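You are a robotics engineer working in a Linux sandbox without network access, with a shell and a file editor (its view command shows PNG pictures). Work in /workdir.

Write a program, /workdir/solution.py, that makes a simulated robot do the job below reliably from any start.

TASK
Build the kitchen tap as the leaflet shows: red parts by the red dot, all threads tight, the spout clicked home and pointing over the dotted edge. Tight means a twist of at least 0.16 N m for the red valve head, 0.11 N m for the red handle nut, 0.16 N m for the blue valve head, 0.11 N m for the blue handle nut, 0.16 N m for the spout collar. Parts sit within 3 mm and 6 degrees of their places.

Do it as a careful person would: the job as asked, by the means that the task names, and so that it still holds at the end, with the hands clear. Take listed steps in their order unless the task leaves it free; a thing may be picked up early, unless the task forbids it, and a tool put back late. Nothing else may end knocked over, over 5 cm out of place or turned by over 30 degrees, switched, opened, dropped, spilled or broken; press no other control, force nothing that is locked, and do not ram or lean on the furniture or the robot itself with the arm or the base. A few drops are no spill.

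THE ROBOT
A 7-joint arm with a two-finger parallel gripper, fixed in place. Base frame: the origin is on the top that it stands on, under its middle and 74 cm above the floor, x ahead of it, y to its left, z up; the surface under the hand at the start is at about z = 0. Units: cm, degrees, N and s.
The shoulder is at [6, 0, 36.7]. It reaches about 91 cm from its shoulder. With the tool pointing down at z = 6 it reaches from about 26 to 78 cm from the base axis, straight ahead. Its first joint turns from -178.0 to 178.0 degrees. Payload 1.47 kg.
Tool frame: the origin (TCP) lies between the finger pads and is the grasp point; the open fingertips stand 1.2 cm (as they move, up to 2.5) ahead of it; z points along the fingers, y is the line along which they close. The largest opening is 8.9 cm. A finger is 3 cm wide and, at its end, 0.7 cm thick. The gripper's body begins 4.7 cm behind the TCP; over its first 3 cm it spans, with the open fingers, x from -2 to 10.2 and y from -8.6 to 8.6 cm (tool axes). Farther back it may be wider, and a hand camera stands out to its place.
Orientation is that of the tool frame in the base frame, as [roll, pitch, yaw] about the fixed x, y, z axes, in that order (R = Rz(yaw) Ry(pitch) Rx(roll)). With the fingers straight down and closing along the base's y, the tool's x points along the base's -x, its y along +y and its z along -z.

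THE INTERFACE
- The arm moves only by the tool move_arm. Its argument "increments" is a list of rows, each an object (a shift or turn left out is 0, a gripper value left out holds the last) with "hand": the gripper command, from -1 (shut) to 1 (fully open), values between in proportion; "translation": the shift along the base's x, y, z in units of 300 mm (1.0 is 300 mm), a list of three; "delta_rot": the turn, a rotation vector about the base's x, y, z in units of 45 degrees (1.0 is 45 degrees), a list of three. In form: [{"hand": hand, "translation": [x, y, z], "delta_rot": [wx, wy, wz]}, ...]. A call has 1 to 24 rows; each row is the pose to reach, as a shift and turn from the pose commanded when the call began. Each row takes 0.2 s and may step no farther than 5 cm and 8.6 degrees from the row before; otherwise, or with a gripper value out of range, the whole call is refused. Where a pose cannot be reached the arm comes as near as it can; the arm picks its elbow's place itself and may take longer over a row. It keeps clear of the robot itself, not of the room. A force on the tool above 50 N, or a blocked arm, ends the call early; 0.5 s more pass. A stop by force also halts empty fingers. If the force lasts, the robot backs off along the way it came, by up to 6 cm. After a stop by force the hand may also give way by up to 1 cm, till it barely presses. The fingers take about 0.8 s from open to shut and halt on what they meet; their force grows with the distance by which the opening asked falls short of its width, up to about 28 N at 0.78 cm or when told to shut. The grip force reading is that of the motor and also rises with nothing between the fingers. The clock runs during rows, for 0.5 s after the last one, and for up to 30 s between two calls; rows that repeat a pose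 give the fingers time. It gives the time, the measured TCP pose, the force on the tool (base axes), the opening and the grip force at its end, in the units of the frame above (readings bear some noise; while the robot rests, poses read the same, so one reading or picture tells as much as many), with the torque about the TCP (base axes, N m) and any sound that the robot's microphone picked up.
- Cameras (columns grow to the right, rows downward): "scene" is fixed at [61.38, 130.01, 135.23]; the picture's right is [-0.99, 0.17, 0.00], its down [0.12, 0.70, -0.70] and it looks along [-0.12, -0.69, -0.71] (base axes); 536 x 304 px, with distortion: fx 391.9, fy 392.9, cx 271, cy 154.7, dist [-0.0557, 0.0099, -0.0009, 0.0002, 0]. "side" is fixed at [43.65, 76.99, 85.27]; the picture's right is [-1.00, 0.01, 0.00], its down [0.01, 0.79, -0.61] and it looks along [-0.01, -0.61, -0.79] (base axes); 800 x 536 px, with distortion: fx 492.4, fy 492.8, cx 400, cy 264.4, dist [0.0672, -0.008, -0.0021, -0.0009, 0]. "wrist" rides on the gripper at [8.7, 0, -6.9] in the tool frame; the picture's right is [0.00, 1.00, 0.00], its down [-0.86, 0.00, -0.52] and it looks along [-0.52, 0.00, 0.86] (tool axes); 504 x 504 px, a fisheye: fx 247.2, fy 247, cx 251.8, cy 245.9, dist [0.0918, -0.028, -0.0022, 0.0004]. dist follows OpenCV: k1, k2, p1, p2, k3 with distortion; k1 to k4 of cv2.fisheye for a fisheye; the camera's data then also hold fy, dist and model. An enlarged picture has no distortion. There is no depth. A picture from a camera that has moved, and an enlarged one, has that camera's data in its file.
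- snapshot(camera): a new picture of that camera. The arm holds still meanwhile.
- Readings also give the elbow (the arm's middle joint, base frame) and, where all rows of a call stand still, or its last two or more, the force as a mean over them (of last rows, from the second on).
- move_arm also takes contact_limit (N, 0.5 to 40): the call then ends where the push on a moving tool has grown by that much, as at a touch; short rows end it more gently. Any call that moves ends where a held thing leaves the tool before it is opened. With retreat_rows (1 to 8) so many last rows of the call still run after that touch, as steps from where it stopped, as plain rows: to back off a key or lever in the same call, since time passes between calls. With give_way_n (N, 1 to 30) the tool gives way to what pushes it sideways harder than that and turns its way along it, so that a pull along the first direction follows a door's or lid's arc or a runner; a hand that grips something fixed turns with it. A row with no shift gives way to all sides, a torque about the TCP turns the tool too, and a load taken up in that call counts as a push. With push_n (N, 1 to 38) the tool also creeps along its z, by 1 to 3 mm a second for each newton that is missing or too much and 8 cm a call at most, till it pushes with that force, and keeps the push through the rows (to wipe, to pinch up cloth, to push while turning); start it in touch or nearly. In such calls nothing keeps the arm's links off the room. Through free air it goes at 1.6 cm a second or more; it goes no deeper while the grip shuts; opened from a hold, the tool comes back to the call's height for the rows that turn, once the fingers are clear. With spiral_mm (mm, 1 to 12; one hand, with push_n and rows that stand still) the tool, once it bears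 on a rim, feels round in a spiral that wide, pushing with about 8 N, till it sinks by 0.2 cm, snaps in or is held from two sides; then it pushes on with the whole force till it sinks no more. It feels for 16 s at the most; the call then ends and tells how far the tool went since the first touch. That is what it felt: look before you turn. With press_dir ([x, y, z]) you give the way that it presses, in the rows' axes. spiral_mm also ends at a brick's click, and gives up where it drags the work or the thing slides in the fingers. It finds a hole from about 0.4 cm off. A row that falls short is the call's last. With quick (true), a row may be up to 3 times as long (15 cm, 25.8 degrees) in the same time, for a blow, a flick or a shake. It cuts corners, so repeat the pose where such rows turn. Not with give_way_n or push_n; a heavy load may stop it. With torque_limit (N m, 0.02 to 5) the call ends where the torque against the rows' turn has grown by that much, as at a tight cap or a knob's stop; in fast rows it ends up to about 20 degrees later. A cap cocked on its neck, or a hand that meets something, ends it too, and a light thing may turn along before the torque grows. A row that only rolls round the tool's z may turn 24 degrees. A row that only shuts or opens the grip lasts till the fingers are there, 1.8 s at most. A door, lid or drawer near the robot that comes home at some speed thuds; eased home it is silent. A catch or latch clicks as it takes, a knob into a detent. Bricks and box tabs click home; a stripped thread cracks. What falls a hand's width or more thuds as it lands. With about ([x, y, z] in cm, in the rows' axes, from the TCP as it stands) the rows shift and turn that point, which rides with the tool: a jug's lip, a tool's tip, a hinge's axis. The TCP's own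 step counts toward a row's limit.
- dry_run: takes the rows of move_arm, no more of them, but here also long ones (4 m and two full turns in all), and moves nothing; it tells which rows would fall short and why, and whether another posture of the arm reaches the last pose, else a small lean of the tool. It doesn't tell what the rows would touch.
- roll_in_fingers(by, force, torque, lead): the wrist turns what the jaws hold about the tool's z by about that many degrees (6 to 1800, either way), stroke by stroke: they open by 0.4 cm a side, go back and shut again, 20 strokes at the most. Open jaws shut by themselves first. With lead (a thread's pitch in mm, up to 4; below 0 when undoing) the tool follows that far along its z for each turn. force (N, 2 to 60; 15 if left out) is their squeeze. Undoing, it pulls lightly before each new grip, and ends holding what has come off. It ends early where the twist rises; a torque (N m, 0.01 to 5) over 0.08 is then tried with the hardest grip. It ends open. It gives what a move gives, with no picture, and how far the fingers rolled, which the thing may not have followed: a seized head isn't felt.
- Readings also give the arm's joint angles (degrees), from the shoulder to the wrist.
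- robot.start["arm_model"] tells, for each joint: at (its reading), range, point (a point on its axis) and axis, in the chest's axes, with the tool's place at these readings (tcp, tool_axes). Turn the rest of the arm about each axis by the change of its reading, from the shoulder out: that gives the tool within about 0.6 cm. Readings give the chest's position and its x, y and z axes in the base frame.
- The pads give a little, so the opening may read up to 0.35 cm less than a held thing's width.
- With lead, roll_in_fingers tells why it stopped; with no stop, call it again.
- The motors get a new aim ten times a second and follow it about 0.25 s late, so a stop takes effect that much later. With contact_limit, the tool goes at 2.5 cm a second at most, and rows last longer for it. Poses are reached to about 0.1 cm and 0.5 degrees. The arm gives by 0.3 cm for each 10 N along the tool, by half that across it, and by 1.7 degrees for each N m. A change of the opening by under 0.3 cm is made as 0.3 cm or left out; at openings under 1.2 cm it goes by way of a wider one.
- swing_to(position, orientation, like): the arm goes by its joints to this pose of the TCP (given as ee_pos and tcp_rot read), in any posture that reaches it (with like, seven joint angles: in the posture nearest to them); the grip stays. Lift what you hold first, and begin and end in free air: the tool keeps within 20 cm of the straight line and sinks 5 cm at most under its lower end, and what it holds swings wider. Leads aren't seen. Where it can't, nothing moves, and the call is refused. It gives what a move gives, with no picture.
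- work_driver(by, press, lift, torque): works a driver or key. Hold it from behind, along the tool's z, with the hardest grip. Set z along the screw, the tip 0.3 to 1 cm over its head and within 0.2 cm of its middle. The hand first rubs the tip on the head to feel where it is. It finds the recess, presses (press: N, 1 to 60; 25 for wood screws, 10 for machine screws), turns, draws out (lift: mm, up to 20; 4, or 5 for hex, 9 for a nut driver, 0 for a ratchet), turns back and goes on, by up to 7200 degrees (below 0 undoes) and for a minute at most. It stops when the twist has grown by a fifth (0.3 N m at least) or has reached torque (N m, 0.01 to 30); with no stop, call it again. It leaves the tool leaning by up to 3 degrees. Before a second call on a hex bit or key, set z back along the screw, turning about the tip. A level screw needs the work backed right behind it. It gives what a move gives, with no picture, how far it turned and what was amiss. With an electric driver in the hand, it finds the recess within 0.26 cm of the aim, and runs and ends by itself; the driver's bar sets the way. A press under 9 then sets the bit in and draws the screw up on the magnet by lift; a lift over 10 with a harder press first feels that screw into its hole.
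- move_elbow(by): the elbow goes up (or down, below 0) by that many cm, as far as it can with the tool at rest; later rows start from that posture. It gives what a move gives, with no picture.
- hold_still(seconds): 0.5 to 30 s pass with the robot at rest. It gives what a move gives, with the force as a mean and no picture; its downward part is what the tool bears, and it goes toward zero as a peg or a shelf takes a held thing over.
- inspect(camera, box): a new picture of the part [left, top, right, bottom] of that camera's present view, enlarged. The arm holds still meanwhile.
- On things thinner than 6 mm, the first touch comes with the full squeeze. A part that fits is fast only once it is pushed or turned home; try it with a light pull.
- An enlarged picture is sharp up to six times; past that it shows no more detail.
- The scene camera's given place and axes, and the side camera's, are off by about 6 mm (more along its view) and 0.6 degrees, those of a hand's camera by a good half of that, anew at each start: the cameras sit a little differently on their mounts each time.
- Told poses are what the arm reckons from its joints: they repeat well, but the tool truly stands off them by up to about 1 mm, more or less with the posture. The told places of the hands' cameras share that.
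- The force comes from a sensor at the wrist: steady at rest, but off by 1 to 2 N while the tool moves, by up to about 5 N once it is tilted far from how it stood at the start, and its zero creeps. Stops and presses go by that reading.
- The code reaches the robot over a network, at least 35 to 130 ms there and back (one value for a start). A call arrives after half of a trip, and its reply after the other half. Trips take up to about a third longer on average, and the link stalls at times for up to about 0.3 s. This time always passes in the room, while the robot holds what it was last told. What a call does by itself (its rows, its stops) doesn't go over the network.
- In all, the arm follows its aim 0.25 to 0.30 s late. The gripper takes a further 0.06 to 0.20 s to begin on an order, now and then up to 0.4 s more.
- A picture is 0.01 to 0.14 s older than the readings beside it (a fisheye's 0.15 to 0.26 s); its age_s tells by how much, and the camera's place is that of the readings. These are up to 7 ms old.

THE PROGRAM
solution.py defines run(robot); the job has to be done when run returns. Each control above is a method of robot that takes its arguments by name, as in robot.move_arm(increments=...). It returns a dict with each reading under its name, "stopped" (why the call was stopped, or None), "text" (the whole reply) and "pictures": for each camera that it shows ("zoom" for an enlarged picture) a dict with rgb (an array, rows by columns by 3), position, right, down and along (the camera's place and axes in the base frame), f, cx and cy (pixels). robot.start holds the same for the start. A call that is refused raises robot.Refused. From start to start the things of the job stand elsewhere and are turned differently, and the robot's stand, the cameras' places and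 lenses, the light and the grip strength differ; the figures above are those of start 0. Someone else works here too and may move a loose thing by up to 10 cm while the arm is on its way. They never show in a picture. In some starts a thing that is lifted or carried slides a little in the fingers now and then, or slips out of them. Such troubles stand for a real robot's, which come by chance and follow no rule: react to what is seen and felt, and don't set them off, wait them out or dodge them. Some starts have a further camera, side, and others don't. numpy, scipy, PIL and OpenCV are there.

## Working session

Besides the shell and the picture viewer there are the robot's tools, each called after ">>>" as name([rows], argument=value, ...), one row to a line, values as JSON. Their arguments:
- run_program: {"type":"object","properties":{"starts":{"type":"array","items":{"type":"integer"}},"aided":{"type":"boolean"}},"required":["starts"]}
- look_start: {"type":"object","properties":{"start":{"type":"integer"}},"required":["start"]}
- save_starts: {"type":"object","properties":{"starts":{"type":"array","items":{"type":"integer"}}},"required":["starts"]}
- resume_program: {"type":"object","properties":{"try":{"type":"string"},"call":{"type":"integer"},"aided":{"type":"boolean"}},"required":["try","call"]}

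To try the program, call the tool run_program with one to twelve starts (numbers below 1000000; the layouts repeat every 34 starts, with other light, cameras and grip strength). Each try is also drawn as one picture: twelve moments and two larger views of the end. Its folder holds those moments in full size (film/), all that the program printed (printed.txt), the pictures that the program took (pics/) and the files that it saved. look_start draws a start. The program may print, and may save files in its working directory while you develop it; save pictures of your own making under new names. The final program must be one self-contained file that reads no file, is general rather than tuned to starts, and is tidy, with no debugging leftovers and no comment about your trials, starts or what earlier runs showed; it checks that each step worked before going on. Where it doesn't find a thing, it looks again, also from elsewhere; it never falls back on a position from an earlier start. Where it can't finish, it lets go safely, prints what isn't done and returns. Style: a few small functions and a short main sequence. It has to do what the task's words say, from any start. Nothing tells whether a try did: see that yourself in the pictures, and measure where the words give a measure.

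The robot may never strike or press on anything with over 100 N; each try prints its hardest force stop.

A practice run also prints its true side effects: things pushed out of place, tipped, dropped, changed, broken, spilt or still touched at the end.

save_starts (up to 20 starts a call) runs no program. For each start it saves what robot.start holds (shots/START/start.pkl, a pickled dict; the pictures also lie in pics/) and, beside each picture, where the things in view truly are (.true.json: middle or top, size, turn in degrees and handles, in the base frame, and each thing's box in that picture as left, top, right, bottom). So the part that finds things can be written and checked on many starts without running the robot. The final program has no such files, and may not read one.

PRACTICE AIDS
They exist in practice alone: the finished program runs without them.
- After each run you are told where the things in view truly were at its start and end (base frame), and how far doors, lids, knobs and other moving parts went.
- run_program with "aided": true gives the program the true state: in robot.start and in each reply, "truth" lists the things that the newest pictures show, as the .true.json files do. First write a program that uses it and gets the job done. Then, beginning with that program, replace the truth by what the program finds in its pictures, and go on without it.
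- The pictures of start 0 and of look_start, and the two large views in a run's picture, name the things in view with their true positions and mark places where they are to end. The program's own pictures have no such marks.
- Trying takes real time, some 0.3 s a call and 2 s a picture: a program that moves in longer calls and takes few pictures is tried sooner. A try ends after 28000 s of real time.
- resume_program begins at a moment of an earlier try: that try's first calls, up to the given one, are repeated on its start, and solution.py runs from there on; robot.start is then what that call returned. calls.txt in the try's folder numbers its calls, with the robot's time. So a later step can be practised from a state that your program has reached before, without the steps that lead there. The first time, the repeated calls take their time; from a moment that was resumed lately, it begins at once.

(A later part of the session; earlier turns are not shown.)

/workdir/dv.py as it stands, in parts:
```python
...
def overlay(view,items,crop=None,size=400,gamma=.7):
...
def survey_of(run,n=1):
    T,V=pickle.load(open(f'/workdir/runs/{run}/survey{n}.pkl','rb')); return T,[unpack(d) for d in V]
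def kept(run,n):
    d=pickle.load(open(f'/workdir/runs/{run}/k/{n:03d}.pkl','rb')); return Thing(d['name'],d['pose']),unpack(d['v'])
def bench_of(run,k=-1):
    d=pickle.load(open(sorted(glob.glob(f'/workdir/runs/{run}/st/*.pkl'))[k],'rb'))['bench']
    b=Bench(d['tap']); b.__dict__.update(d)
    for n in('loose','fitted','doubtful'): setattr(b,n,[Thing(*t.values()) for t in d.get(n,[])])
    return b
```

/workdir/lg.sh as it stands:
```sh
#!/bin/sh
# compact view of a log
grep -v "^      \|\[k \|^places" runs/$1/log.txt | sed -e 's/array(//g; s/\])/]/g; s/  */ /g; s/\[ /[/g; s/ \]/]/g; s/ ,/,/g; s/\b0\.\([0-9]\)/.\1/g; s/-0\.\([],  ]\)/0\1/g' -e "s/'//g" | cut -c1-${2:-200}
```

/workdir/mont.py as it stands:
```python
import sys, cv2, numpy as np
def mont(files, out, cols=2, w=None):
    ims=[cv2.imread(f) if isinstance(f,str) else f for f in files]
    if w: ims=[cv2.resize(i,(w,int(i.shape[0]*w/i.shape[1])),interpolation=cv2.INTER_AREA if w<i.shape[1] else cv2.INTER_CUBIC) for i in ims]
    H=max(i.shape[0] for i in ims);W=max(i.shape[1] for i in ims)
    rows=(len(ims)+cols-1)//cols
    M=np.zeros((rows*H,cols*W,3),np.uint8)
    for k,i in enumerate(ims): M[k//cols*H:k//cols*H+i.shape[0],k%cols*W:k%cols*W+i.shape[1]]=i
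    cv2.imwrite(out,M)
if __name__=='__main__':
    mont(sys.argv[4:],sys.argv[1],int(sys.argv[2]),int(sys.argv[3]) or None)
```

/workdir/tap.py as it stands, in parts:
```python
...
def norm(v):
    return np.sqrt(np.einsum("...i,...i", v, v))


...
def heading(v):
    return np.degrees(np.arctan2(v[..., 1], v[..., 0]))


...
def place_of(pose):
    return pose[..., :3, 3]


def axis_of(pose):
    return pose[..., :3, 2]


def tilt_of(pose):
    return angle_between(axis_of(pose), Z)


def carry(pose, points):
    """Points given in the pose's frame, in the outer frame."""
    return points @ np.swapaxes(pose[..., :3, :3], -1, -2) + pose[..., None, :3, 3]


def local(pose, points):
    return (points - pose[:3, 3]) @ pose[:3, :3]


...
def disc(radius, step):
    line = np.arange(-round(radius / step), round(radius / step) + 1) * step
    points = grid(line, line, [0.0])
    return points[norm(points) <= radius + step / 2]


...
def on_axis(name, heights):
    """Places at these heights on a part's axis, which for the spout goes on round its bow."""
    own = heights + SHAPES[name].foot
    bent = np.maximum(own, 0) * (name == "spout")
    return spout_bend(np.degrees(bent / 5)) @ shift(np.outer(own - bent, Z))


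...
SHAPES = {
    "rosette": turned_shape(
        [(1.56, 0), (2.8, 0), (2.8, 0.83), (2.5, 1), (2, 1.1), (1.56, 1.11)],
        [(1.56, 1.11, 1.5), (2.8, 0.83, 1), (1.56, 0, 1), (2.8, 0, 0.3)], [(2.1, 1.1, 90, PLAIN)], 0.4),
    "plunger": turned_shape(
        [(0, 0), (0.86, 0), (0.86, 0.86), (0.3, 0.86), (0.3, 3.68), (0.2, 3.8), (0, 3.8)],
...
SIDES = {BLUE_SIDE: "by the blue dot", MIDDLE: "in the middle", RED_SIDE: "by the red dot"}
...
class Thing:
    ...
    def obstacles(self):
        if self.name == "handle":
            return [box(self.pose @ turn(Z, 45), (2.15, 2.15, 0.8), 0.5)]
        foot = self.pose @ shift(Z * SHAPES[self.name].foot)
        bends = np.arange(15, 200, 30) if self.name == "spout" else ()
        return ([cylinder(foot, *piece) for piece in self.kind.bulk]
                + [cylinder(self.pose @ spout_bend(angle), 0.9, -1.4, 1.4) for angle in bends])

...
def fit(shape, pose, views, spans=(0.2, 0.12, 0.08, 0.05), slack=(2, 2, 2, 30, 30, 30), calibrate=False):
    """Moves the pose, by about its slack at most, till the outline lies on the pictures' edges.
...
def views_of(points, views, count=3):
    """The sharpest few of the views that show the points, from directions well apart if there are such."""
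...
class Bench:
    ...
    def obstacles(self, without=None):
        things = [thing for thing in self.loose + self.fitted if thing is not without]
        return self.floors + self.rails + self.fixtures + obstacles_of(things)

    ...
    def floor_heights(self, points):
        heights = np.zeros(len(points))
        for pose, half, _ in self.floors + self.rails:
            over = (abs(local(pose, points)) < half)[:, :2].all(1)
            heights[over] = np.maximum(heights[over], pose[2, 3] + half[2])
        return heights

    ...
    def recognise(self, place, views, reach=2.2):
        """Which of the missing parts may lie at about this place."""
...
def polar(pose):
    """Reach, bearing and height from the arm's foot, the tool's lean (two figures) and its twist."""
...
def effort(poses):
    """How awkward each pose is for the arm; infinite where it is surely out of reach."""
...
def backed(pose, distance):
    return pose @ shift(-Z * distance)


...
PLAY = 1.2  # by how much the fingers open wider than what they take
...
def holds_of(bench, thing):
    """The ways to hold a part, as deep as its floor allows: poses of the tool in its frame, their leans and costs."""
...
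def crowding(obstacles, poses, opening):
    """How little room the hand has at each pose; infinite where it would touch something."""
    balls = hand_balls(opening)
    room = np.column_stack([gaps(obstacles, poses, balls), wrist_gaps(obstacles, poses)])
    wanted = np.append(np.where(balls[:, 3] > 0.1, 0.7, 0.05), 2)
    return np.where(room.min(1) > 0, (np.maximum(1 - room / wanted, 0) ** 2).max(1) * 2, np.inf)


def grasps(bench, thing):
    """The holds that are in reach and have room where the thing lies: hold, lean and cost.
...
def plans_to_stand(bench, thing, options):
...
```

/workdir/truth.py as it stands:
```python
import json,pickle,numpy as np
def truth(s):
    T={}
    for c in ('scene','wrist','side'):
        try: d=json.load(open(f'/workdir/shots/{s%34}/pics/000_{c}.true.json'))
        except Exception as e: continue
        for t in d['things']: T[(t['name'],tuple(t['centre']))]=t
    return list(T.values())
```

View /workdir/runs/036_start243/film.png

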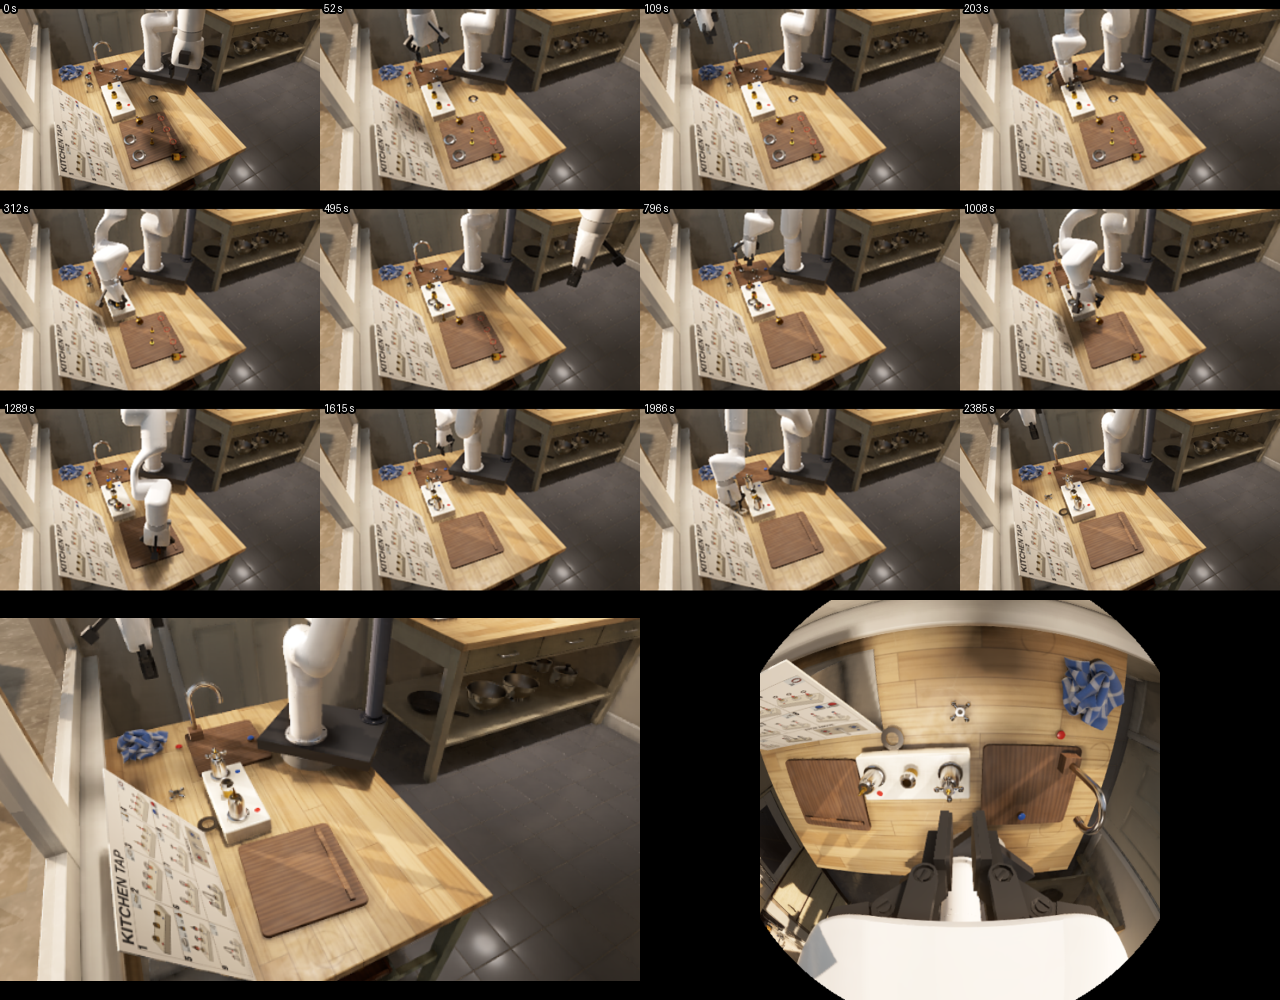

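```bash
cd /workdir; sed -n '/^KINDS/,/^}/p;/^class Kind/,/^$/p' src/p2*; grep -n "nut" src/p2* src/p3*; sed -n '/^def colours/,/^def /p;/^def agreement/,/^def /p;/^def fit(/,/^def /p;/^def tinted/,/^def /p' src/p3*
```

```text
class Kind:
    """Heights on the tap are those of the part's foot, counted from the table."""
    bulk: list  # cylinders round the part: radius, from and to which height
    tilts: tuple  # at which tilts it may come to rest
    width: float  # between the fingers
    grips: list  # height on the part, and depth between the fingers
    entry: float  # where it first meets the tap
    caught: float  # from where on it may be let go
    seat: float  # where it ends
    probe: tuple  # the opening at which the fingertips land on it, and at which height on it
    twist: float = 0  # N m to which it is screwed down
    lead: float = 0  # mm by which its thread sinks in a turn
    pinch: float = 0  # the opening asked to hold it
    clearance: float = 1.2  # from how far over its entry it is lowered

KINDS = {
    "rosette": Kind([(2.8, 0, 1.1)], (0, 12, 22, 180), 5.6, [(0.65, 0.55)], MOUTH, 6.7, 4.7, (4, 1.1)),
    "plunger": Kind([(0.86, 0, 0.86), (0.3, 0.86, 3.8)], (0, 97), 0.6, [(3.4, 0.7), (2.6, 0.7)],
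                    MOUTH, 7, 5.9, (0, 3.8)),
    "gasket": Kind([(1.5, 0, 0.3)], (0, 20), 3, [(0.25, 0.4)], MOUTH, 7.52, 7.15, (2.7, 0.3), pinch=2.6),
    "collar": Kind([(1.8, 0, 1.88)], (0, 25, 90, 180), 3.6, [(0.7, 0.5)], MOUTH, 8.4, 7.4, (0, 1.88), 0.22, 2),
    "blue head": HEAD,
    "red head": HEAD,
    "shroud": Kind([(2.14, 0, 5.5)], (0, 20, 92, 180), 4.2, [(2.8, 0.8)], 14, 7.6, 5.85, (1.5, 5.5)),
    "handle": Kind([(2.8, 0.4, 1.6)], (0, 180), 4.4, [(0.95, 0.7)], 14, 12.6, 11.5, (1.3, 1.6)),
    "blue nut": NUT,
    "red nut": NUT,
    "spout": Kind([(0.85, 0, 13.5)], (0,), 1.7, [(height, 0.8) for height in (11.5, 10, 16, 19, 23)],
                  9.3, 8.5, 5.85, (0, 19.3), clearance=3),
}
src/p2_shapes.py:118:def nut_shape(colour):
src/p2_shapes.py:230:    "red nut": nut_shape(RED),
src/p2_shapes.py:231:    "blue nut": nut_shape(BLUE),
src/p2_shapes.py:275:    "blue nut": NUT,
src/p2_shapes.py:276:    "red nut": NUT,
src/p2_shapes.py:290:    ("blue nut", BLUE_SIDE), ("red nut", RED_SIDE),
def colours(logs):
    """How much each pixel is brass (which may glare), red, blue or none of them."""
    warm, yellow = logs[..., 0] - logs[..., 1], logs[..., 1] - logs[..., 2]
    brass, red, blue, glare = (np.clip(share, 0, 1) for share in (
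        (yellow - 0.5 * warm - 0.33) / 0.2, (warm - 0.8 * yellow - 0.17) / 0.15, (-warm - yellow - 0.25) / 0.3,
        (logs[..., 1] - 5.3) / 0.15))
    return [np.maximum(brass, 0.8 * glare), red, blue, 1 - np.maximum(np.maximum(brass / 2, red), blue)]


def edges_in(view, shape, pose, span):
def fit(shape, pose, views, spans=(0.2, 0.12, 0.08, 0.05), slack=(2, 2, 2, 30, 30, 30), calibrate=False):
    """Moves the pose, by about its slack at most, till the outline lies on the pictures' edges.

    Gives the pose and how well it fits, from 0 to 1. To calibrate, the camera's mount is moved as well.
    """
    slack = np.array([*slack, *np.array([0.3, 0.3, 0.3, 0.4, 0.4, 0.4]) * (1 if calibrate else 1e-6)])
    stiffness, moved = np.diag((0.02 / slack) ** 2), np.zeros(12)
    for span in spans:
        rows = []
        for view in views:
            points, across, weights, offsets, clear = edges_in(view, shape, pose, span)
            swing, sway = (np.radians(np.cross(points - c, across)) for c in (place_of(pose), view.eye))
            axes, noise = view.pose[:3, :3], np.hypot(span / 3, view.pixel / 2)
            rows.append(np.column_stack([across, swing, -across @ axes, -sway @ axes, offsets,
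                                         weights * clear * (0.02 / noise) ** 2 * 10, np.full(len(clear), noise)]))
        rows = np.vstack(rows)
        effect, (offsets, weights, noise), step = rows[:, :12], rows[:, 12:].T, np.zeros(12)
        for _ in range(5):
            trust = effect.T * weights / (1 + ((offsets - effect @ step) / noise) ** 2)
            step = np.linalg.solve(trust @ effect + stiffness, trust @ offsets - stiffness @ moved)
        pose, moved = shift(step[:3]) @ turned(pose, step[3:6]), moved + step
        for view in views if calibrate else ():
            view.pose = view.pose @ shift(step[6:9]) @ turn(step[9:])
    return pose, mean_of_best([agreement(view, shape, pose) for view in views])


def agreement(view, shape, pose):
def agreement(view, shape, pose):
    """How well one picture bears out the shape at this pose: its edges in all directions, and its colours."""
    _, across, weights, offsets, clear = edges_in(view, shape, pose, 0.03)
    if weights.sum() < 1:
        return np.nan
    matched = weights * clear * np.exp(-(offsets / np.hypot(0.05, view.pixel)) ** 2)
    across = unit(across @ view.pose[:3, :2])
    wanted = (across.T * weights) @ across + np.eye(2) * weights.sum() / 100
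    edges = np.linalg.eigvals(np.linalg.solve(wanted, (across.T * matched) @ across)).real.min()
    spots, colour = shape.visible_spots(local(pose, view.eye))
    shown = view.shows(carry(pose, spots))
    if not shown.any():
        return edges
    shares = np.array(colours(view.sample(carry(pose, spots[shown])[None])[0]))
    return edges * (0.3 + 0.7 * min(shares[c, colour[shown] == c].mean() for c in set(colour[shown])))


def mean_of_best(scores):
```

```bash
cd /workdir; ./lg.sh 036_start243 170 | sed -n '/== rosette -1/,/== plunger 1/p' | head -40; ls runs/036_start243/film; sed -n 112,135p src/p2*; sed -n 246,262p src/p2*
```

```text
== rosette -1 clock 120.2 real 348
 examined rosette [27.74 -1.11 1.84] [(rosette, .63, 0, .08), (rosette, .37, 177, .26), (shroud, .2, 93, .4), (shroud, .16, 24, 2.02)]
 bedded .44 [0 0. 0] .63 .62
 last look [53.76 6.72 1.75] moved [-.05 .06 -.03] .73 .76 hold [0 0. 1.74] tool [48.22 8.01 3.49 -.21 -.1 6.95] True
 gripped 5.57 24.9 off [-.03 -.01 0] F [0. -.2 0.]
 in hand ([-.01, -.07, .03], [0, 0, 0], .67) ([-.2, -.02, .2], [1., -1., 0], .49) 
 peck [0. 0.] height 4.67 off [.01 -.01] F [.9 .5 2.2]
 felt rosette 4.73 off [.04 -.01] open 4.01
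== rosette 0 clock 215.5 real 433
 examined rosette [37.12 -.29 1.82] [(rosette, .61, 0, .12), (rosette, .35, 172, .19), (shroud, .23, 96, 1.67)]
 bedded .17 [0 0 0.] .61 .61
 last look [59.87 13.89 1.75] moved [-.01 .02 0] .74 .76 hold [0 0. 1.74] tool [55.63 14.47 3.49 -.29 .11 .5] True
 gripped 5.57 25.2 off [.01 -.01 -.03] F [0. 0. .3]
DROP rosette [2.39 -1.21 11.25]
 felt rosette 4.7 off [-.02 .02] open 3.95
== rosette 1 clock 265.7 real 475
 examined rosette [5.9 20.06 .55] [(rosette, .58, 0, .13), (rosette, .52, 178, .11), (shroud, .22, 96, 1.82)]
 bedded .23 [0. 0 0.] .58 .58
 last look [23.23 6.34 .55] moved [-.03 .03 0] .66 .71 hold [.21 .06 1.85] tool [18.57 20.16 2.4 .54 6.78 -5.19] True
 gripped 5.47 24.4 off [0. -.06 -.06] F [.3 -.1 .2]
 in hand ([.01, -.08, .03], [0, 0, 0.], .65) ([-.15, -.04, .18], [1., -1., 0], .48) 
 peck [0. 0.] height 5.57 off [.09 .03] F [-.6 1.6 7.2]
 felt rosette 4.7 off [.08 -.03] open 4.01
== plunger -1 clock 327.3 real 540
 examined plunger [27.72 9.87 3.22] [(plunger, .61, 0, .09)]
 bedded .25 [0 0. -.02] .61 .6
 last look [46.12 14.46 3.19] moved [-.01 .01 .03] .64 .65 hold [0 0. 3.28] tool [42.66 19.82 6.47 .02 .27 -4.8] True
 gripped .61 24.2 off [.02 -.06 .04] F [.2 .1 .3]
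 in hand ([-.04, -.06, 0.], [0., 0., 0], .49) ([-.35, -.04, .77], [0., 12., 0], .41) 
 peck [0. 0.] height 5.95 off [.07 -.05] F [-1.3 0. 8.3]
 felt plunger 5.89 off [.04 -.05] open .0
== plunger 1 clock 386.2 real 602
00_0s.png
01_52s.png
02_109s.png
03_203s.png
04_312s.png
05_495s.png
06_796s.png
07_1008s.png
08_1289s.png
09_1615s.png
10_1986s.png
11_2385s.png
        [(1.25, 0, 1), (1.59, 0.02, 1), (1.59, 0.99, 0.5), (1.1, 2.7, 0.7), (1.1, 3.4, 0.5), (0.94, 3.6, 0.5),
         (0.6, 3.6, 0.7), (0.59, 4.06, 0.5), (0.44, 5.66, 0.7), (0.21, 6.6, 1)],
        [(1.6, 0.5, 0, BRASS), (1.45, 1.8, 0, BRASS), (1.3, 2.7, 90, BRASS), (0.45, 4.9, 0, BRASS),
         (1.42, 0, -90, BRASS), (1.1, 3.0, 0, colour), (1.1, 3.2, 0, colour), (0.8, 3.6, 90, colour)])


def nut_shape(colour):
    return turned_shape(
        [(0, 1), (0.3, 1), (0.3, 0), (1.12, 0, 0.5), (1.12, 1), (1.04, 1.05), (1.04, 1.3), (0.8, 1.46),
         (0.4, 1.57), (0, 1.6)],
        [(0.32, 0, 1), (1.12, 0, 0.7), (1.06, 1.05, 0.7), (1.04, 1.3, 1)],
        [(0.8, 1.46, 60, colour), (0.5, 1.55, 75, colour), (1.04, 1.2, 0, colour), (0.7, 0, -90, PLAIN)])


def handle_shape():
    shape = turned_shape([(0.5, 0), (1.05, 0, 0.3), (1.05, 1.55), (1, 1.6), (0.5, 1.6)],
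                         [(0.5, 1.6, 2), (1.04, 1.58, 1), (0.5, 0, 1), (1.02, 0.03, 0.3)], [(0.8, 1.6, 90, PLAIN)])
    shape.round_about_z = False
    ball = [(0.52 * np.sin(a), 2.3 - 0.52 * np.cos(a)) for a in np.linspace(0.7, 3.1, 14)]
    for spin in range(0, 360, 90):
        shape.add_wall(turn(Z, spin) @ shift(Z * 0.15) @ turn(Y, 90), [(0.33, 1.1)] + ball, 0.6)
    return shape


class Kind:
    """Heights on the tap are those of the part's foot, counted from the table."""
    bulk: list  # cylinders round the part: radius, from and to which height
    tilts: tuple  # at which tilts it may come to rest
    width: float  # between the fingers
    grips: list  # height on the part, and depth between the fingers
    entry: float  # where it first meets the tap
    caught: float  # from where on it may be let go
    seat: float  # where it ends
    probe: tuple  # the opening at which the fingertips land on it, and at which height on it
    twist: float = 0  # N m to which it is screwed down
    lead: float = 0  # mm by which its thread sinks in a turn
    pinch: float = 0  # the opening asked to hold it
    clearance: float = 1.2  # from how far over its entry it is lowered


HEAD = Kind([(1.6, 0, 2.7), (1.1, 2.7, 3.6), (0.55, 3.6, 6.6)], (0, 92, 106), 3.2, [(1.85, 0.7)],
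```

```bash
cd /workdir; cat > s71.py <<'E'
from dv import *
run='036_start243'; b=bench_of(run); ims=[]
p=carry(b.tap,np.array([[4,-3,3.]]))[0]
for k in range(1,5):
    T,V=survey_of(run,k)
    near=views_of(p+disc(6,6),V)
    ims.append([overlay(v,[],(p,13),380) for v in near[:2]])
cv2.imwrite('t.png',np.hstack([np.vstack((x+x)[:2]) for x in ims if x]))
E
./py s71.py
```

```text
(no output)
```

View /workdir/t.png

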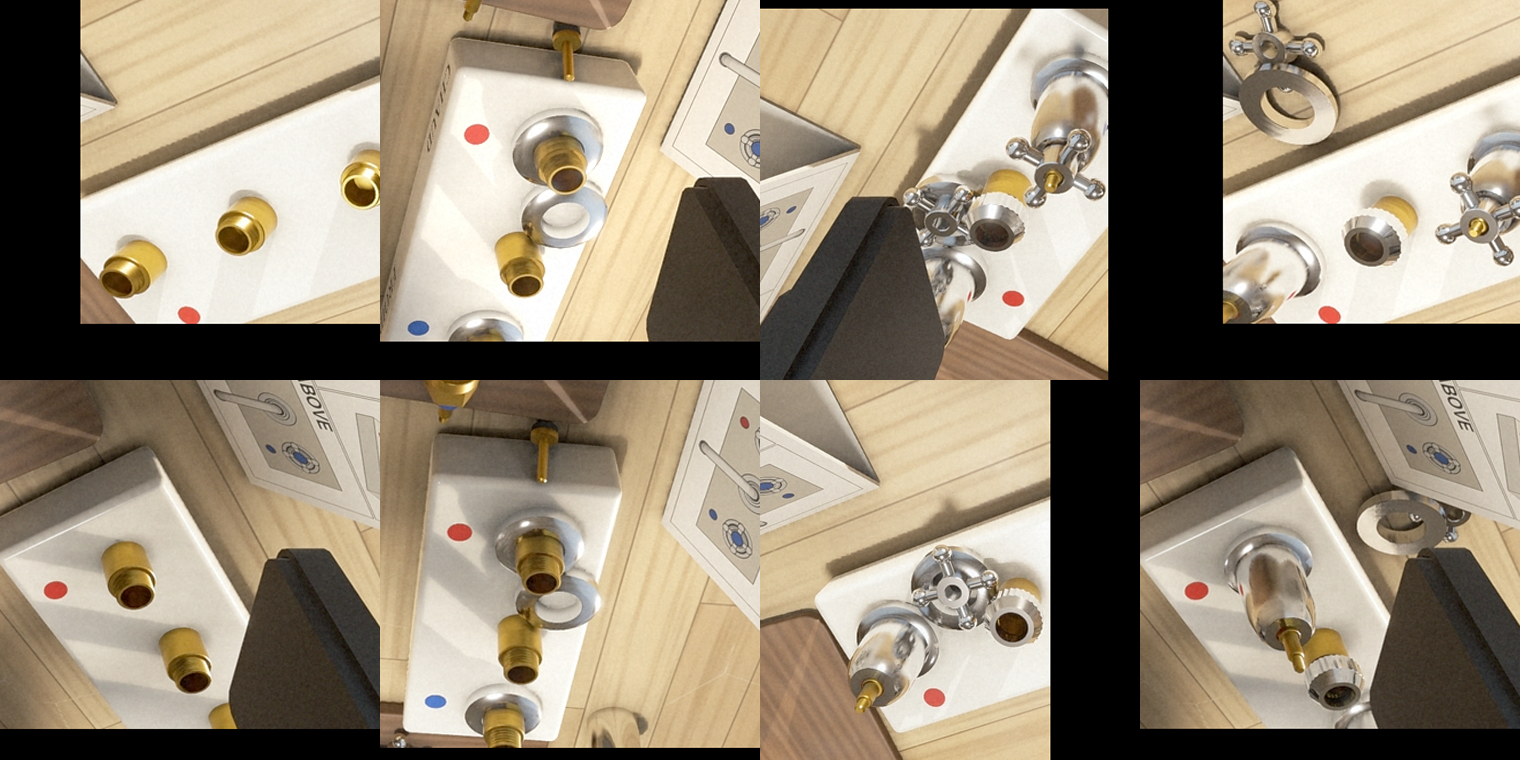

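```bash
cd /workdir; cat > s72.py <<'E'
from dv import *
from s62 import why
run='036_start243'; b=bench_of(run); T,V=survey_of(run,2)
b.fitted=[]; b.loose=[]; b.strays={'rosette'}
for side in SIDES:
    seat=b.seat('rosette',side); near=views_of(place_of(seat)+disc(3,3),V,2)
    found=b.recognise(place_of(seat),near)
    print(side,[(t.name,round(t.score,2),int(tilt_of(t.pose)),place_of(t.pose-seat)) for t in found], 'direct',fit(SHAPES['rosette'],seat,near,(0.15,0.08,0.05),(.2,.2,.1,1,1,1))[1])
run='036_start268'; b=bench_of(run)
n=len(glob.glob(f'runs/{run}/k/*.pkl')); seen=[]
for k in range(n):
    t,v=kept(run,k)
    if t.name=='plunger' and 80<tilt_of(t.pose)<110 and t.pose[2,3]<6 and norm(place_of(t.pose))>15 and all(norm(place_of(t.pose-s))>1.5 for s in seen) and len(seen)<5:
        seen.append(t.pose); b.loose=[x for x in b.loose if x.name!='plunger']+[t]
        print('----',k,local(b.tap,place_of(t.pose)),heading(axis_of(t.pose))-polar(t.pose)[1])
        G=grasps(b,t); L=np.array([l for h,l,c in G]); print('leans',np.unique(L,return_counts=True))
        P=sorted(plans_to_stand(b,t,G),key=lambda o:o[0]); print('plans',len(P))
        for c,p in P[:3]+[x for x in P if tilt_of(x[1].goal)<60][:3]: print(round(c,2),polar(t.pose@p.hold),polar(p.goal@p.hold),tilt_of(p.goal))
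E
./py s72.py; n=$(ls runs/036_start247/k/*.jpg | wc -l); echo $n; grep -n "\[k " runs/036_start247/log.txt | tail -75 | head -24 | cut -c1-150
```

```text
-1 [('rosette', 0.31, 4, array([ 0.06, -0.16,  0.21])), ('rosette', 0.31, 4, array([ 0.06, -0.16,  0.21]))] direct 0.3499899431114061
0 [('rosette', 0.15, 80, array([ 1.59, -0.01,  1.93]))] direct 0.10281671135528875
1 [('rosette', 0.23, 22, array([-0.07,  0.05,  0.39])), ('rosette', 0.22, 19, array([-0.11,  0.06,  0.3 ]))] direct 0.27905109204507766
---- 21 [ -4.59 -11.62   0.63] 67.82605479941458
leans (array([-134., -126., -118., -110., -102.,  -94.,   94.,  102.,  110.,  118.,  126.]), array([ 2,  2,  4, 10, 20,  4,  4, 20, 10,  4,  2]))
plans 192
24.03 [45.98 35.31  2.58  0.05 -0.94 66.64] [ 30.38  16.7    4.2  -10.57  -5.69 -61.7 ] 89.99999999999999
24.07 [46.14 35.76  2.58  0.05 -0.94 66.18] [ 30.57  16.05   4.28 -10.5   -5.81 -61.05] 89.99999999999999
24.18 [46.24 36.05  2.58  0.04 -0.94 65.9 ] [ 30.68  15.65   4.33 -10.46  -5.88 -60.65] 89.99999999999999
---- 25 [-21.    -2.6    1.85] -63.002936718926875
leans (array([-134., -126., -118., -110., -102.,  -94.,  -86.,   86.,   94.,  102.,  110.,  118.,  126.]), array([ 2,  4,  8, 12, 20,  6,  2,  2,  6, 20, 12,  8,  4]))
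plans 171
23.05 [ 30.71  15.46   3.75  -0.18   0.06 -61.01] [ 30.38  16.68   4.15 -10.56  -5.69 -61.68] 89.99999999999999
23.06 [ 30.91  14.82   3.75  -0.18   0.06 -60.37] [ 30.57  16.04   4.23 -10.5   -5.81 -61.04] 89.99999999999999
23.16 [ 31.03  14.41   3.75  -0.18   0.06 -59.97] [ 30.69  15.64   4.28 -10.46  -5.88 -60.64] 89.99999999999999
---- 29 [4.9  3.84 5.27] -10.651076259862755
leans (array([-134., -118., -110., -102.,  -94.,  -86.]), array([4, 2, 6, 8, 8, 2]))
plans 90
22.99 [ 42.67  57.07   7.09   0.65   1.22 -10.42] [ 41.69  57.29   7.42  -2.55 -11.72 -12.29] 89.99999999999999
23.12 [ 41.98  57.24   7.27   2.12   9.09 -10.56] [ 40.98  57.51   7.43  -0.87  -3.91 -12.51] 89.99999999999999
23.19 [ 42.18  57.2    7.09   0.65   1.22 -10.54] [ 41.21  57.44   7.3   -2.58 -11.72 -12.44] 89.99999999999999
---- 33 [26.99  9.81  1.83] 75.88561306648236
leans (array([-134., -126., -118., -110., -102.,  -94.,   94.,  102.,  110.,  118.,  126.]), array([ 2,  4,  4, 12, 20,  4,  4, 20, 12,  4,  2]))
plans 192
23.15 [  59.62   75.08    3.75    0.24   -0.09 -105.21] [ 58.48  74.17   4.17   5.85  10.48 -29.17] 89.99999999999999
23.19 [  59.72   75.45    3.75    0.24   -0.09 -105.58] [ 58.13  74.36   4.25   5.88  10.46 -29.36] 89.99999999999999
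23.25 [  59.62   75.08    3.75    0.24   -0.09 -105.21] [62.79 63.41  4.17  0.71 11.98 -3.41] 89.99999999999999
---- 37 [26.38 -2.1   1.88] -183.60956363804567
leans (array([ 86.,  94., 102., 110., 118., 126.]), array([ 2, 10, 20, 14,  8,  2]))
plans 168
21.86 [61.54 63.46  3.76  0.09  0.74 -3.69] [62.39 63.43  4.21  0.72 11.98 -3.43] 89.99999999999999
21.88 [61.94 63.43  3.76  0.09  0.74 -3.67] [62.78 63.41  4.13  0.71 11.98 -3.41] 89.99999999999999
21.93 [61.3  63.47  3.76  0.09  0.74 -3.7 ] [62.14 63.44  4.26  0.72 11.98 -3.44] 89.99999999999999
188
173:   [k 57 ]
175:   [k 58 ]
178:   [k 59 ]
184:   [k 61 ]
187:   [k 62 ]
193:   [k 64 ]
195:   [k 65 ]
198:   [k 66 ]
201:   [k 68 ]
204:   [k 69 ]
207:   [k 70 ]
216:   [k 72 ]
219:   [k 73 ]
222:   [k 74 ]
229:   [k 76 ]
231:   [k 78 ]
234:   [k 79 ]
240:   [k 81 ]
242:   [k 83 ]
244:   [k 85 ]
246:   [k 86 ]
249:   [k 87 ]
252:   [k 89 ]
255:   [k 90 ]
```

```bash
cd /workdir; sed -n '/^def turned_shape/,/^def /p;/def visible_spots/,/^$/p;/def hull/,/^$/p' src/p2*; sed -n 262,266p src/p2*; cat src/p5* | sed -n 95,360p
```

```text
    def visible_spots(self, eye):
        rays = unit(eye - self.spots[:, :3])
        seen = ((rays * self.spots[:, 3:6]).sum(1) > 0.3) & ~self.hidden(self.spots[:, :3], rays)
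        return self.spots[seen, :3], self.spots[seen, 6].astype(int)

def turned_shape(profile, rims, spots, wall=1.0):
    """A part made on a lathe. Heights count from its foot; rims are (radius, height, weight)."""
    shape = Shape(round_about_z=True)
    shape.foot = -max(p[1] for p in profile) / 2
    shape.profile = [(p[0], p[1] + shape.foot, *p[2:]) for p in profile]
    shape.add_wall(np.eye(4), shape.profile, wall)
    shape.set_solid(shape.profile)
    for radius, height, weight in rims:
        shape.add_rim(shift(Z * (height + shape.foot)), radius, weight)
    for radius, height, slope, colour in spots:
        shape.add_spots(shift(Z * (height + shape.foot)), radius, slope, colour)
    return shape


def head_shape(colour):
    def hull(self):
        """Small balls all over its obstacles."""
        ring = turn(Z, np.arange(0, 360, 45))[:, :3, 0]
        points = np.vstack([carry(pose, ring * half[0] + Z * height) for pose, half, _ in self.obstacles()
                            for height in np.linspace(-1, 1, int(half[2] / 1.5) + 2) * half[2]])
        return np.column_stack([points, np.full(len(points), 0.2)])

HEAD = Kind([(1.6, 0, 2.7), (1.1, 2.7, 3.6), (0.55, 3.6, 6.6)], (0, 92, 106), 3.2, [(1.85, 0.7)],
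            9.7, 8.4, 7.4, (0, 6.6), 0.22, 2)
NUT = Kind([(1.13, 0, 1.6)], (0, 38, 90, 180), 2.26, [(0.7, 0.45)], 14, 13.9, 13.1, (0, 1.6), 0.15, 1)
KINDS = {
    "rosette": Kind([(2.8, 0, 1.1)], (0, 12, 22, 180), 5.6, [(0.65, 0.55)], MOUTH, 6.7, 4.7, (4, 1.1)),
    corners[2:4, 0] = reach or corners[2:4, 0]
    rows = []
    for a, b in zip(corners[:-1], corners[1:]):
        out, bearing, rise, *lean, twist = b - a
        length = norm(np.array([out, rise, np.radians(bearing) * max(a[0], b[0])]))
        angle = np.hypot(norm(np.array(lean)), abs(bearing + twist)) + 0.3 * min(abs(bearing), abs(twist))
        count = int(max(length / 4, angle / 6.5) + 0.99)
        rows += [a + (b - a) * k / count for k in range(1, count + 1)] + [b] * (count > 0)
    return from_polar(np.array(rows + [corners[-1]]))


def thinned(poses, count):
    """So many of the poses, without those that lie most nearly on the way between their neighbours."""
    marks = carry(poses, np.array([Z * 0, Z * -15, X * 10])).reshape(len(poses), -1)
    kept = np.arange(len(poses))
    while len(kept) > count:
        steps = norm(np.diff(marks[kept], axis=0))
        kept = np.delete(kept, 1 + (steps[:-1] + steps[1:] - norm(marks[kept[2:]] - marks[kept[:-2]])).argmin())
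    return poses[kept]


def backed(pose, distance):
    return pose @ shift(-Z * distance)


def free_way(start, end, obstacles, balls, reach=None):
    """The lowest way that keeps clear of the obstacles, and over things that may have been moved; else None."""
    ends = gaps(obstacles, np.array([start, end]), balls).min(0)
    margin, best = np.minimum(ends - 0.1, 1.5), (1.4, None)
    heights = range(HIGH if end[2, 3] > HIGH - 0.1 else 10, 50, 3)
    for height, before, after in sorted(itertools.product(heights, (0, 6, 12), (0, 6, 12)), key=sum):
        first, last = backed(start, before), backed(end, after)
        middle = arch(first, last, height, reach)
        way = np.concatenate([line(start, first)[:before], middle, line(last, end)[:after]])
        corners = np.concatenate([[start], way])
        between = shift(np.diff(place_of(corners), axis=0) / 2) @ corners[:-1]
        low = (carry(middle, balls[:, :3])[..., 2] - balls[:, 3]).min(1) < 8
        aside = [norm((place_of(middle) - place_of(pose))[:, :2]) > 3 for pose in (first, last)]
        lack = (margin - gaps(obstacles, np.concatenate([way, between]), balls)).max()
        lack += (low & aside[0] & aside[1]).any()
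        lack = max(lack, -wrist_gaps(obstacles, way).min()) + 0.7 * np.isinf(effort(middle)).any()
        if lack <= 0:
            return way
        best = min(best, (lack, way), key=lambda option: option[0])
    return best[1]


def free_ways(start, end, obstacles, balls):
    """The direct way, then one that turns at a handy reach."""
    for reach in (None, HANDY):
        way = free_way(start, end, obstacles, balls, reach)
        if way is not None:
            yield way


class Arm:
    """The robot's controls in terms of poses. What it holds is kept as a thing in the tool's frame."""

    def __init__(self, robot):
        self.robot, self.asked, self.mount, self.held = robot, WIDEST, np.eye(4), None
        self.note(robot.start)
        self.aim, self.first = self.pose, (self.pose, self.joints)
        self.lens = robot.start["pictures"]["wrist"]
        self.camera = inverse(self.pose) @ View(self.lens, 1, self.mount).pose

    def note(self, reply):
        self.reply, self.opening, self.force = reply, reply["opening"], np.array(reply["force"])
        self.pose = shift(reply["ee_pos"])
        self.pose[:3, :3] = Rotation.from_euler("xyz", reply["tcp_rot"], degrees=True).as_matrix()
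        self.joints = np.array(reply["joint angles"])

    def rows(self, poses):
        """The poses as increments; their turns go on past half a circle."""
        rows, before = [], np.zeros(3)
        for pose in poses:
            spin = turn_between(self.aim, pose)
            before = min(spin, spin - 360 * unit(spin), key=lambda option: norm(option - before))
            rows.append({"hand": float(np.clip(2 * self.asked / WIDEST - 1, -1, 1)),
                         "translation": ((place_of(pose) - place_of(self.aim)) / 30).tolist(),
                         "delta_rot": (before / 45).tolist()})
        return rows

    def follow(self, poses, **limits):
        """Moves through the poses; tells whether the arm got through them."""
        for first in range(0, len(poses), 24):
            part = poses[first:first + 24]
            self.note(self.robot.move_arm(increments=self.rows(part), **limits))
            short = self.reply["stopped"] or "out of reach" in self.reply["text"]
            self.aim = self.pose if short else part[-1]
            if short:
                say('    short', self.reply['stopped'], extra(self.reply)) if not limits else 0  #D
                return False
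        return True

    def can_follow(self, way):
        """Whether a dry run gets along these poses."""
        try:
            reply = self.robot.dry_run(increments=self.rows(thinned(np.concatenate([[self.aim], way]), 25)[1:]))
        except self.robot.Refused:
            say('    dry refused')  #D
            return False
        say('    dry', self.reply['joint angles'], polar(way[-1]).round(), str(reply["would fall short"])[:150]) if "would fall short" in reply else 0  #D
        return "would fall short" not in reply

    def balls(self):
        return np.vstack([hand_balls(self.opening), *([self.held.hull()] if self.held else [])])

    def way_to(self, pose, obstacles):
        """A free way that a dry run bears out, or None."""
        return next(filter(self.can_follow, free_ways(self.aim, pose, obstacles, self.balls())), None)

    def go(self, pose, step=4.5, **limits):
        """Moves straight; a stop for a part that comes away from open fingers is no reason to stay."""
        arrived = self.follow(line(self.aim, pose, step), **limits)
        if not self.held and "left the tool" in (self.reply["stopped"] or ""):
            return self.follow(line(self.aim, pose, step), **limits)
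        return arrived

    def feel_to(self, pose):
        """Moves slowly; tells whether it got there without a touch."""
        return self.go(pose, 0.35, contact_limit=4)

    def travel(self, pose, obstacles, way=None):
        """Goes to the pose by the given or a free way; if there is none from here, by way of the usual posture."""
        way = self.way_to(pose, obstacles) if way is None else way
        if way is None:
            self.rise(*polar(pose)[[0, 1, 5]], obstacles)
            way = self.way_to(pose, obstacles)
        if way is None or not self.follow(way):
            self.settle()
            raise Trouble("the arm did not get there")
        if abs(self.joints[2]) > 25:
            self.note(self.robot.move_elbow(by=30))
        self.settle()

    def rise(self, reach, bearing, twist, obstacles):
        """Takes the hand above everything on the table, then by the joints to this place, in the usual posture.

        Where that way is not free, the arm first draws itself in and straightens its wrist there.
        """
        goal = usual_posture(np.clip(reach, 32, 60), np.clip(bearing, -140, 100), np.clip(twist, -90, 90))
        self.gain_height(obstacles)
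        if not self.swing([goal], obstacles):
            bearings = [self.joints[0], *(polar(self.aim)[1] + np.array([0, 40, -40, 80, -80]))]
            drawn_in = [usual_posture(near, np.clip(way, -140, 100), 0) for way in bearings for near in (HANDY, 32)]
            if not any(self.swing([np.hstack([stop[:4], self.joints[4:]]), stop], obstacles) for stop in drawn_in):
                raise Trouble("the arm did not get above the table")
            if self.swing([usual_posture(HANDY, goal[0], 0)], obstacles):
                self.swing([goal], obstacles)
        self.settle()

    def is_high(self):
        balls = self.balls()
        return (carry(self.aim, balls[:, :3])[:, 2] - balls[:, 3]).min() > 25 or self.aim[2, 3] > HIGH - 1

    def gain_height(self, obstacles):
        """Goes up by a free way or, failing that, step by step whichever way the arm can."""
        reach, bearing, _, _, _, twist = polar(self.aim)
        way = None if self.is_high() else self.way_to(high_pose(np.clip(reach, HANDY, 55), bearing, twist), obstacles)
        if way is not None:
            self.follow(way)
        for _ in range(10):
            if self.is_high():
                return
            reach, bearing = polar(self.aim)[:2]
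            out = turn(Z, bearing)[:3, 0] * np.clip((45 - reach) / 2, -5, 5)
            margin = np.minimum(gaps(obstacles, self.aim, self.balls()) - 0.1, 0.5)
            ways = [line(self.aim, shift(step) @ self.aim, 1.5)
                    for step in (out + Z * 5, Z * 5, -5 * axis_of(self.aim), out + Z, out * 2)]
            free = (way for way in ways if (gaps(obstacles, way, self.balls()) > margin).all())
            way = next(filter(self.can_follow, free), None)
            if way is None or not self.follow(way):
                return

    def pose_at(self, joints):
        """Where the tool is at these joint angles."""
        model, pose = self.robot.start["arm_model"], self.first[0]
        for point, axis, change in list(zip(model["point"], model["axis"], joints - self.first[1]))[::-1]:
            pivot = shift(np.add(point, self.robot.start["chest position"]))
            pose = pivot @ turn(np.array(axis), change) @ inverse(pivot) @ pose
        return pose

    def swing(self, postures, obstacles):
        """Goes evenly through these sets of joint angles if that way is free; tells whether it did."""
        legs = list(zip([self.joints, *postures], postures))
        way = [self.pose_at(joints) for a, b in legs for joints in np.linspace(a, b, int(abs(b - a).max() / 3) + 2)]
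        room = gaps(obstacles, np.array(way), self.balls())
        say('  swing from', self.joints, 'to', postures[-1], 'room', room.min(), room[0].min()) if self.is_wound() or room.min() < 3 or self.held else 0  #D
        return (room > np.minimum(room[0] - 0.3, 1)).all() and all(self.hop(*leg) for leg in legs)

    def hop(self, start, goal):
        """Goes from one set of joint angles to another in hops as short as need be; tells whether it got there."""
        longest = 70
        while longest > 4:
            left = abs(goal - start).max()
            joints = goal if left < longest else start + (goal - start) * longest / left
            pose = self.pose_at(joints)
            angles = Rotation.from_matrix(pose[:3, :3]).as_euler("xyz", degrees=True)
            try:
                self.note(self.robot.swing_to(position=place_of(pose).tolist(), orientation=angles.tolist(),
                                              like=joints.tolist()))
            except self.robot.Refused:
                say('    hop refused', longest, joints)  #D
                longest = min(longest, left) / 2
                continue
            self.aim, start = self.pose, joints
            say('    hop stopped', self.reply['stopped']) if self.reply['stopped'] else 0  #D
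            if self.reply["stopped"] or left < longest:
                return not self.reply["stopped"]
        return False

    def trim(self, pose):
        """Takes out what is left of the way to a pose that the arm was sent to."""
        for _ in range(2):
            if norm(place_of(pose - self.pose)) > 0.04 or norm(turn_between(self.pose, pose)) > 0.3:
                self.go(pose @ inverse(self.pose) @ self.aim)

    def is_wound(self):
        """Whether the elbow hangs aside, or the wrist has turned over."""
        _, _, elbow, _, wrist, bend, _ = self.joints
        return abs(elbow) > 25 or abs(wrist) > 70 or bend < 10

    def is_holding(self):
        return self.opening > 0.2 and self.reply["grasp_force"] > 3

    def settle(self):
        self.note(self.robot.hold_still(seconds=0.5))

    def set_opening(self, opening):
        if opening != self.asked:
            self.asked = opening
            self.follow([self.aim])

    def prepare_fingers(self, opening, obstacles):
        """Sets the opening of the empty hand, having backed to where the fingers move freely."""
        for _ in range(4):
            if opening == self.asked or gaps(obstacles, self.aim, swept_balls(self.opening, opening)).min() > 0.2:
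                break
            self.go(backed(self.aim, 3))
        self.set_opening(opening)

    def unwind(self):
        """Rolls the wrist back towards the middle of its range."""
        angle = -self.joints[6]
        self.follow(self.aim @ turn(Z, np.linspace(0, angle, int(abs(angle) / 20) + 2)[1:]))

    def sees(self, poses, target, within):
        """Whether, from these poses, the target lies near the picture's middle and not below the fingers."""
        camera = poses @ self.camera
        seen = np.einsum("...i,...ij", target - place_of(camera), camera[..., :3, :3])
        off = angle_between(seen, Z)
        return (off < within) & (off * unit(seen[..., :2])[..., 1] < within / 3.5)

    def look(self, target, radius):
        """An enlarged picture of a ball round the target."""
        seen = local(self.pose @ self.camera, target)
        off = np.radians(angle_between(seen, Z))
        middle = unit(seen[:2]) * off * (1 + self.lens["dist"][0] * off ** 2 + self.lens["dist"][1] * off ** 4)
        middle = middle * self.lens["f"] + [self.lens["cx"], self.lens["cy"]]
        half = max(42, self.lens["f"] * np.arctan(radius / norm(seen)))
        size = np.array(self.lens["rgb"].shape[1::-1])
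        middle = np.clip(middle, half, size - half)
        reply = self.robot.inspect(camera="wrist", box=[int(v) for v in (*(middle - half), *(middle + half))])
        balls = hand_balls(self.opening)
        hand = np.column_stack([carry(self.pose, balls[:, :3]), balls[:, 3]])[balls[:, 2] > -7]
        return View(reply["pictures"]["zoom"], norm(seen), self.mount, hand)
```

```bash
cd /workdir; cat > s73.py <<'E'
from dv import *
run='036_start268'; b=bench_of(run)
for k in (25,33):
    t,v=kept(run,k); b.loose=[x for x in b.loose if x.name!='plunger']+[t]
    print(place_of(t.pose),tilt_of(t.pose),b.floor_heights(place_of(t.pose)[None]),carry(t.pose,place_of(on_axis('plunger',np.array([0,1.6,2.6,3.4])))))
    holds,leans,costs=holds_of(b,t); poses=t.pose@holds; e=effort(poses)
    for l in np.unique(abs(leans)):
        m=(abs(leans)==l)&np.isfinite(costs)
        if m.any():
            r=[np.isfinite(crowding(o,backed(poses[m],d),.6+p)) for o,d,p in((b.obstacles(t),0,0),(b.obstacles(),0,PLAY),(b.obstacles(),2,PLAY))]
            print(l,m.sum(),np.isfinite(e[m]).sum(),[x.sum() for x in r])
E
./py s73.py; grep -h "examined plunger.*(plunger, \.[0-9]*, \(9\|10\)[0-9]," <(for d in runs/03[0-6]_*; do ./lg.sh ${d#runs/} 110 | sed "s|^|$d |"; done) | cut -c1-130 | awk '{print $1}' | uniq -c
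n=$(grep -n "DROP spout" runs/036_start247/log.txt | cut -d: -f1); tail -n +$n runs/036_start247/log.txt | grep -v "^      " | cut -c1-120 | head -50
```

```text
[34.77  9.03  1.85] 101.87257514554102 [1.19] [[33.47 10.36  2.24]
 [34.57  9.24  1.91]
 [35.25  8.54  1.71]
 [35.8   7.98  1.54]]
7.0 18 0 [0, 0, 0]
14.0 18 0 [0, 0, 0]
18.0 28 0 [0, 0, 0]
22.0 34 0 [0, 0, 0]
30.0 42 0 [0, 0, 0]
38.0 60 0 [0, 0, 0]
46.0 76 0 [0, 0, 0]
54.0 110 0 [0, 0, 0]
62.0 134 0 [0, 0, 0]
70.0 166 0 [0, 0, 0]
78.0 180 0 [0, 0, 0]
86.0 154 4 [4, 4, 4]
94.0 128 12 [12, 12, 12]
102.0 100 40 [40, 40, 40]
110.0 50 24 [24, 24, 24]
118.0 30 16 [16, 16, 16]
126.0 14 8 [8, 8, 8]
134.0 6 4 [2, 2, 4]
[22.37 57.02  1.83] 101.74263458067772 [1.19] [[23.98 56.08  2.22]
 [22.62 56.87  1.89]
 [21.78 57.36  1.69]
 [21.1  57.75  1.53]]
7.0 18 0 [0, 0, 0]
14.0 18 0 [0, 0, 0]
18.0 24 0 [0, 0, 0]
22.0 34 0 [0, 0, 0]
30.0 36 0 [0, 0, 0]
38.0 52 0 [0, 0, 0]
46.0 76 0 [0, 0, 0]
54.0 102 0 [0, 0, 0]
62.0 132 0 [0, 0, 0]
70.0 164 0 [0, 0, 0]
78.0 168 0 [0, 0, 0]
86.0 132 0 [0, 0, 0]
94.0 94 8 [8, 8, 8]
102.0 88 40 [40, 40, 40]
110.0 48 24 [24, 24, 24]
118.0 20 8 [8, 8, 8]
126.0 14 8 [6, 6, 8]
134.0 6 4 [2, 2, 4]
     16 runs/036_start268
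DROP spout [-24.86  -7.84  25.62]
TROUBLE the arm did not get there [-85.2, -10.1, 25.6, 128.3, 0.5, 77.2, -14.9]
  swing from [-85.2 -10.1  25.6 128.3   0.5  77.2 -14.9] to [-116.11  -22.9     0.    130.41    0.     72.49   25.  ] ro
spout 0.18
spout 0.16
spout 0.45
  examined spout [-11.87   2.22   6.09] [('spout', 0.35, 82, 0.6)]
   [k 133 ]
places 7 [('spout', [-11.7, 2.1, 5.5], 82, 0.35)]
  examined spout [-11.7    2.07   5.54] [('spout', 0.38, 81, 0.41)]
   [k 135 ]
  last look [ 27.03 -15.37   5.89] moved [-0.   -0.01  0.01] 0.51 0.59 hold [ 0.    1.75 -3.88] tool [ 28.13 -43.68   6.
   [k 136 ]
  gripped 1.77 20.6 off [ 0.02  0.   -0.03] F [-0.5  0.7 -1.2]
  set down [-0.01  0.12 -0.15] at [33.61 10.32  2.09] 89.58
  examined spout [33.61 10.32  2.09] [('spout', 0.45, 89, 0.34)]
   [k 138 ]
  last look [53.54 22.27  2.27] moved [-0.02  0.04 -0.06] 0.43 0.46 hold [ 0.    1.71 -0.62] tool [ 53.13  25.11   3.98 
   [k 139 ]
  gripped 1.77 20.7 off [-0.09 -0.07  0.05] F [-0.5  3.2  1. ]
  spout in hand [-0.12  0.03  0.08] 0.97
   [k 142 ]
  peck [0. 0.] height 5.86 off [ 0.01 -0.01] F [ 0.1 -0.2  4.9]
  swing from [ 23.2 -23.2 -33.  127.1 -12.7  72.9  11. ] to [-22.67 -30.12   0.   135.69   0.    74.43   0.  ] room 16.1
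  examined spout [ 0.    0.   19.35] [('spout', 0.29, 2, 0.71), ('spout', 0.29, 2, 10.66)]
   [k 144 ]
  last look [ 35.27 -19.18  18.93] moved [-0.08 -0.    0.02] 0.02 0.04 hold [ 2.13 -0.    5.28] tool [ 34.26 -30.41  24.
   [k 145 ]
  gripped 1.77 21.0 off [-0.03  0.    0.1 ] F [-1.2  1.5 -0.6]
  spout in hand [ 2.64 -0.09 -1.81] 0.16
   [k 148 ]
TROUBLE the spout's foot is not to be seen [-6.0, -16.0, -13.2, 134.4, 5.9, 80.1, 25.5]
  spout in hand [-3.66  0.05  1.54] 0.12
   [k 151 ]
TROUBLE the spout's foot is not to be seen [-19.1, -16.8, -19.9, 136.7, 13.5, 69.8, 56.3]
  spout in hand [-3.63  0.32  1.52] 0.1
   [k 154 ]
TROUBLE the spout's foot is not to be seen [-19.2, -16.8, -19.7, 136.7, 13.6, 69.8, 56.3]
  spout in hand [-3.69  0.28  1.54] 0.11
   [k 157 ]
TROUBLE the spout's foot is not to be seen [-19.3, -16.8, -19.7, 136.8, 13.6, 69.7, 56.2]
  spout in hand [-3.69  0.32  1.54] 0.11
   [k 160 ]
TROUBLE the spout's foot is not to be seen [-19.4, -16.8, -19.5, 136.7, 13.7, 69.8, 56.2]
  spout in hand [-3.15 -0.    1.38] 0.1
   [k 163 ]
TROUBLE the spout's foot is not to be seen [-19.5, -16.7, -19.4, 136.7, 13.7, 69.8, 56.1]
  spout in hand [-3.13  0.05  1.37] 0.09
   [k 166 ]
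TROUBLE the spout's foot is not to be seen [-19.6, -16.7, -19.3, 136.7, 13.7, 69.8, 56.1]
```

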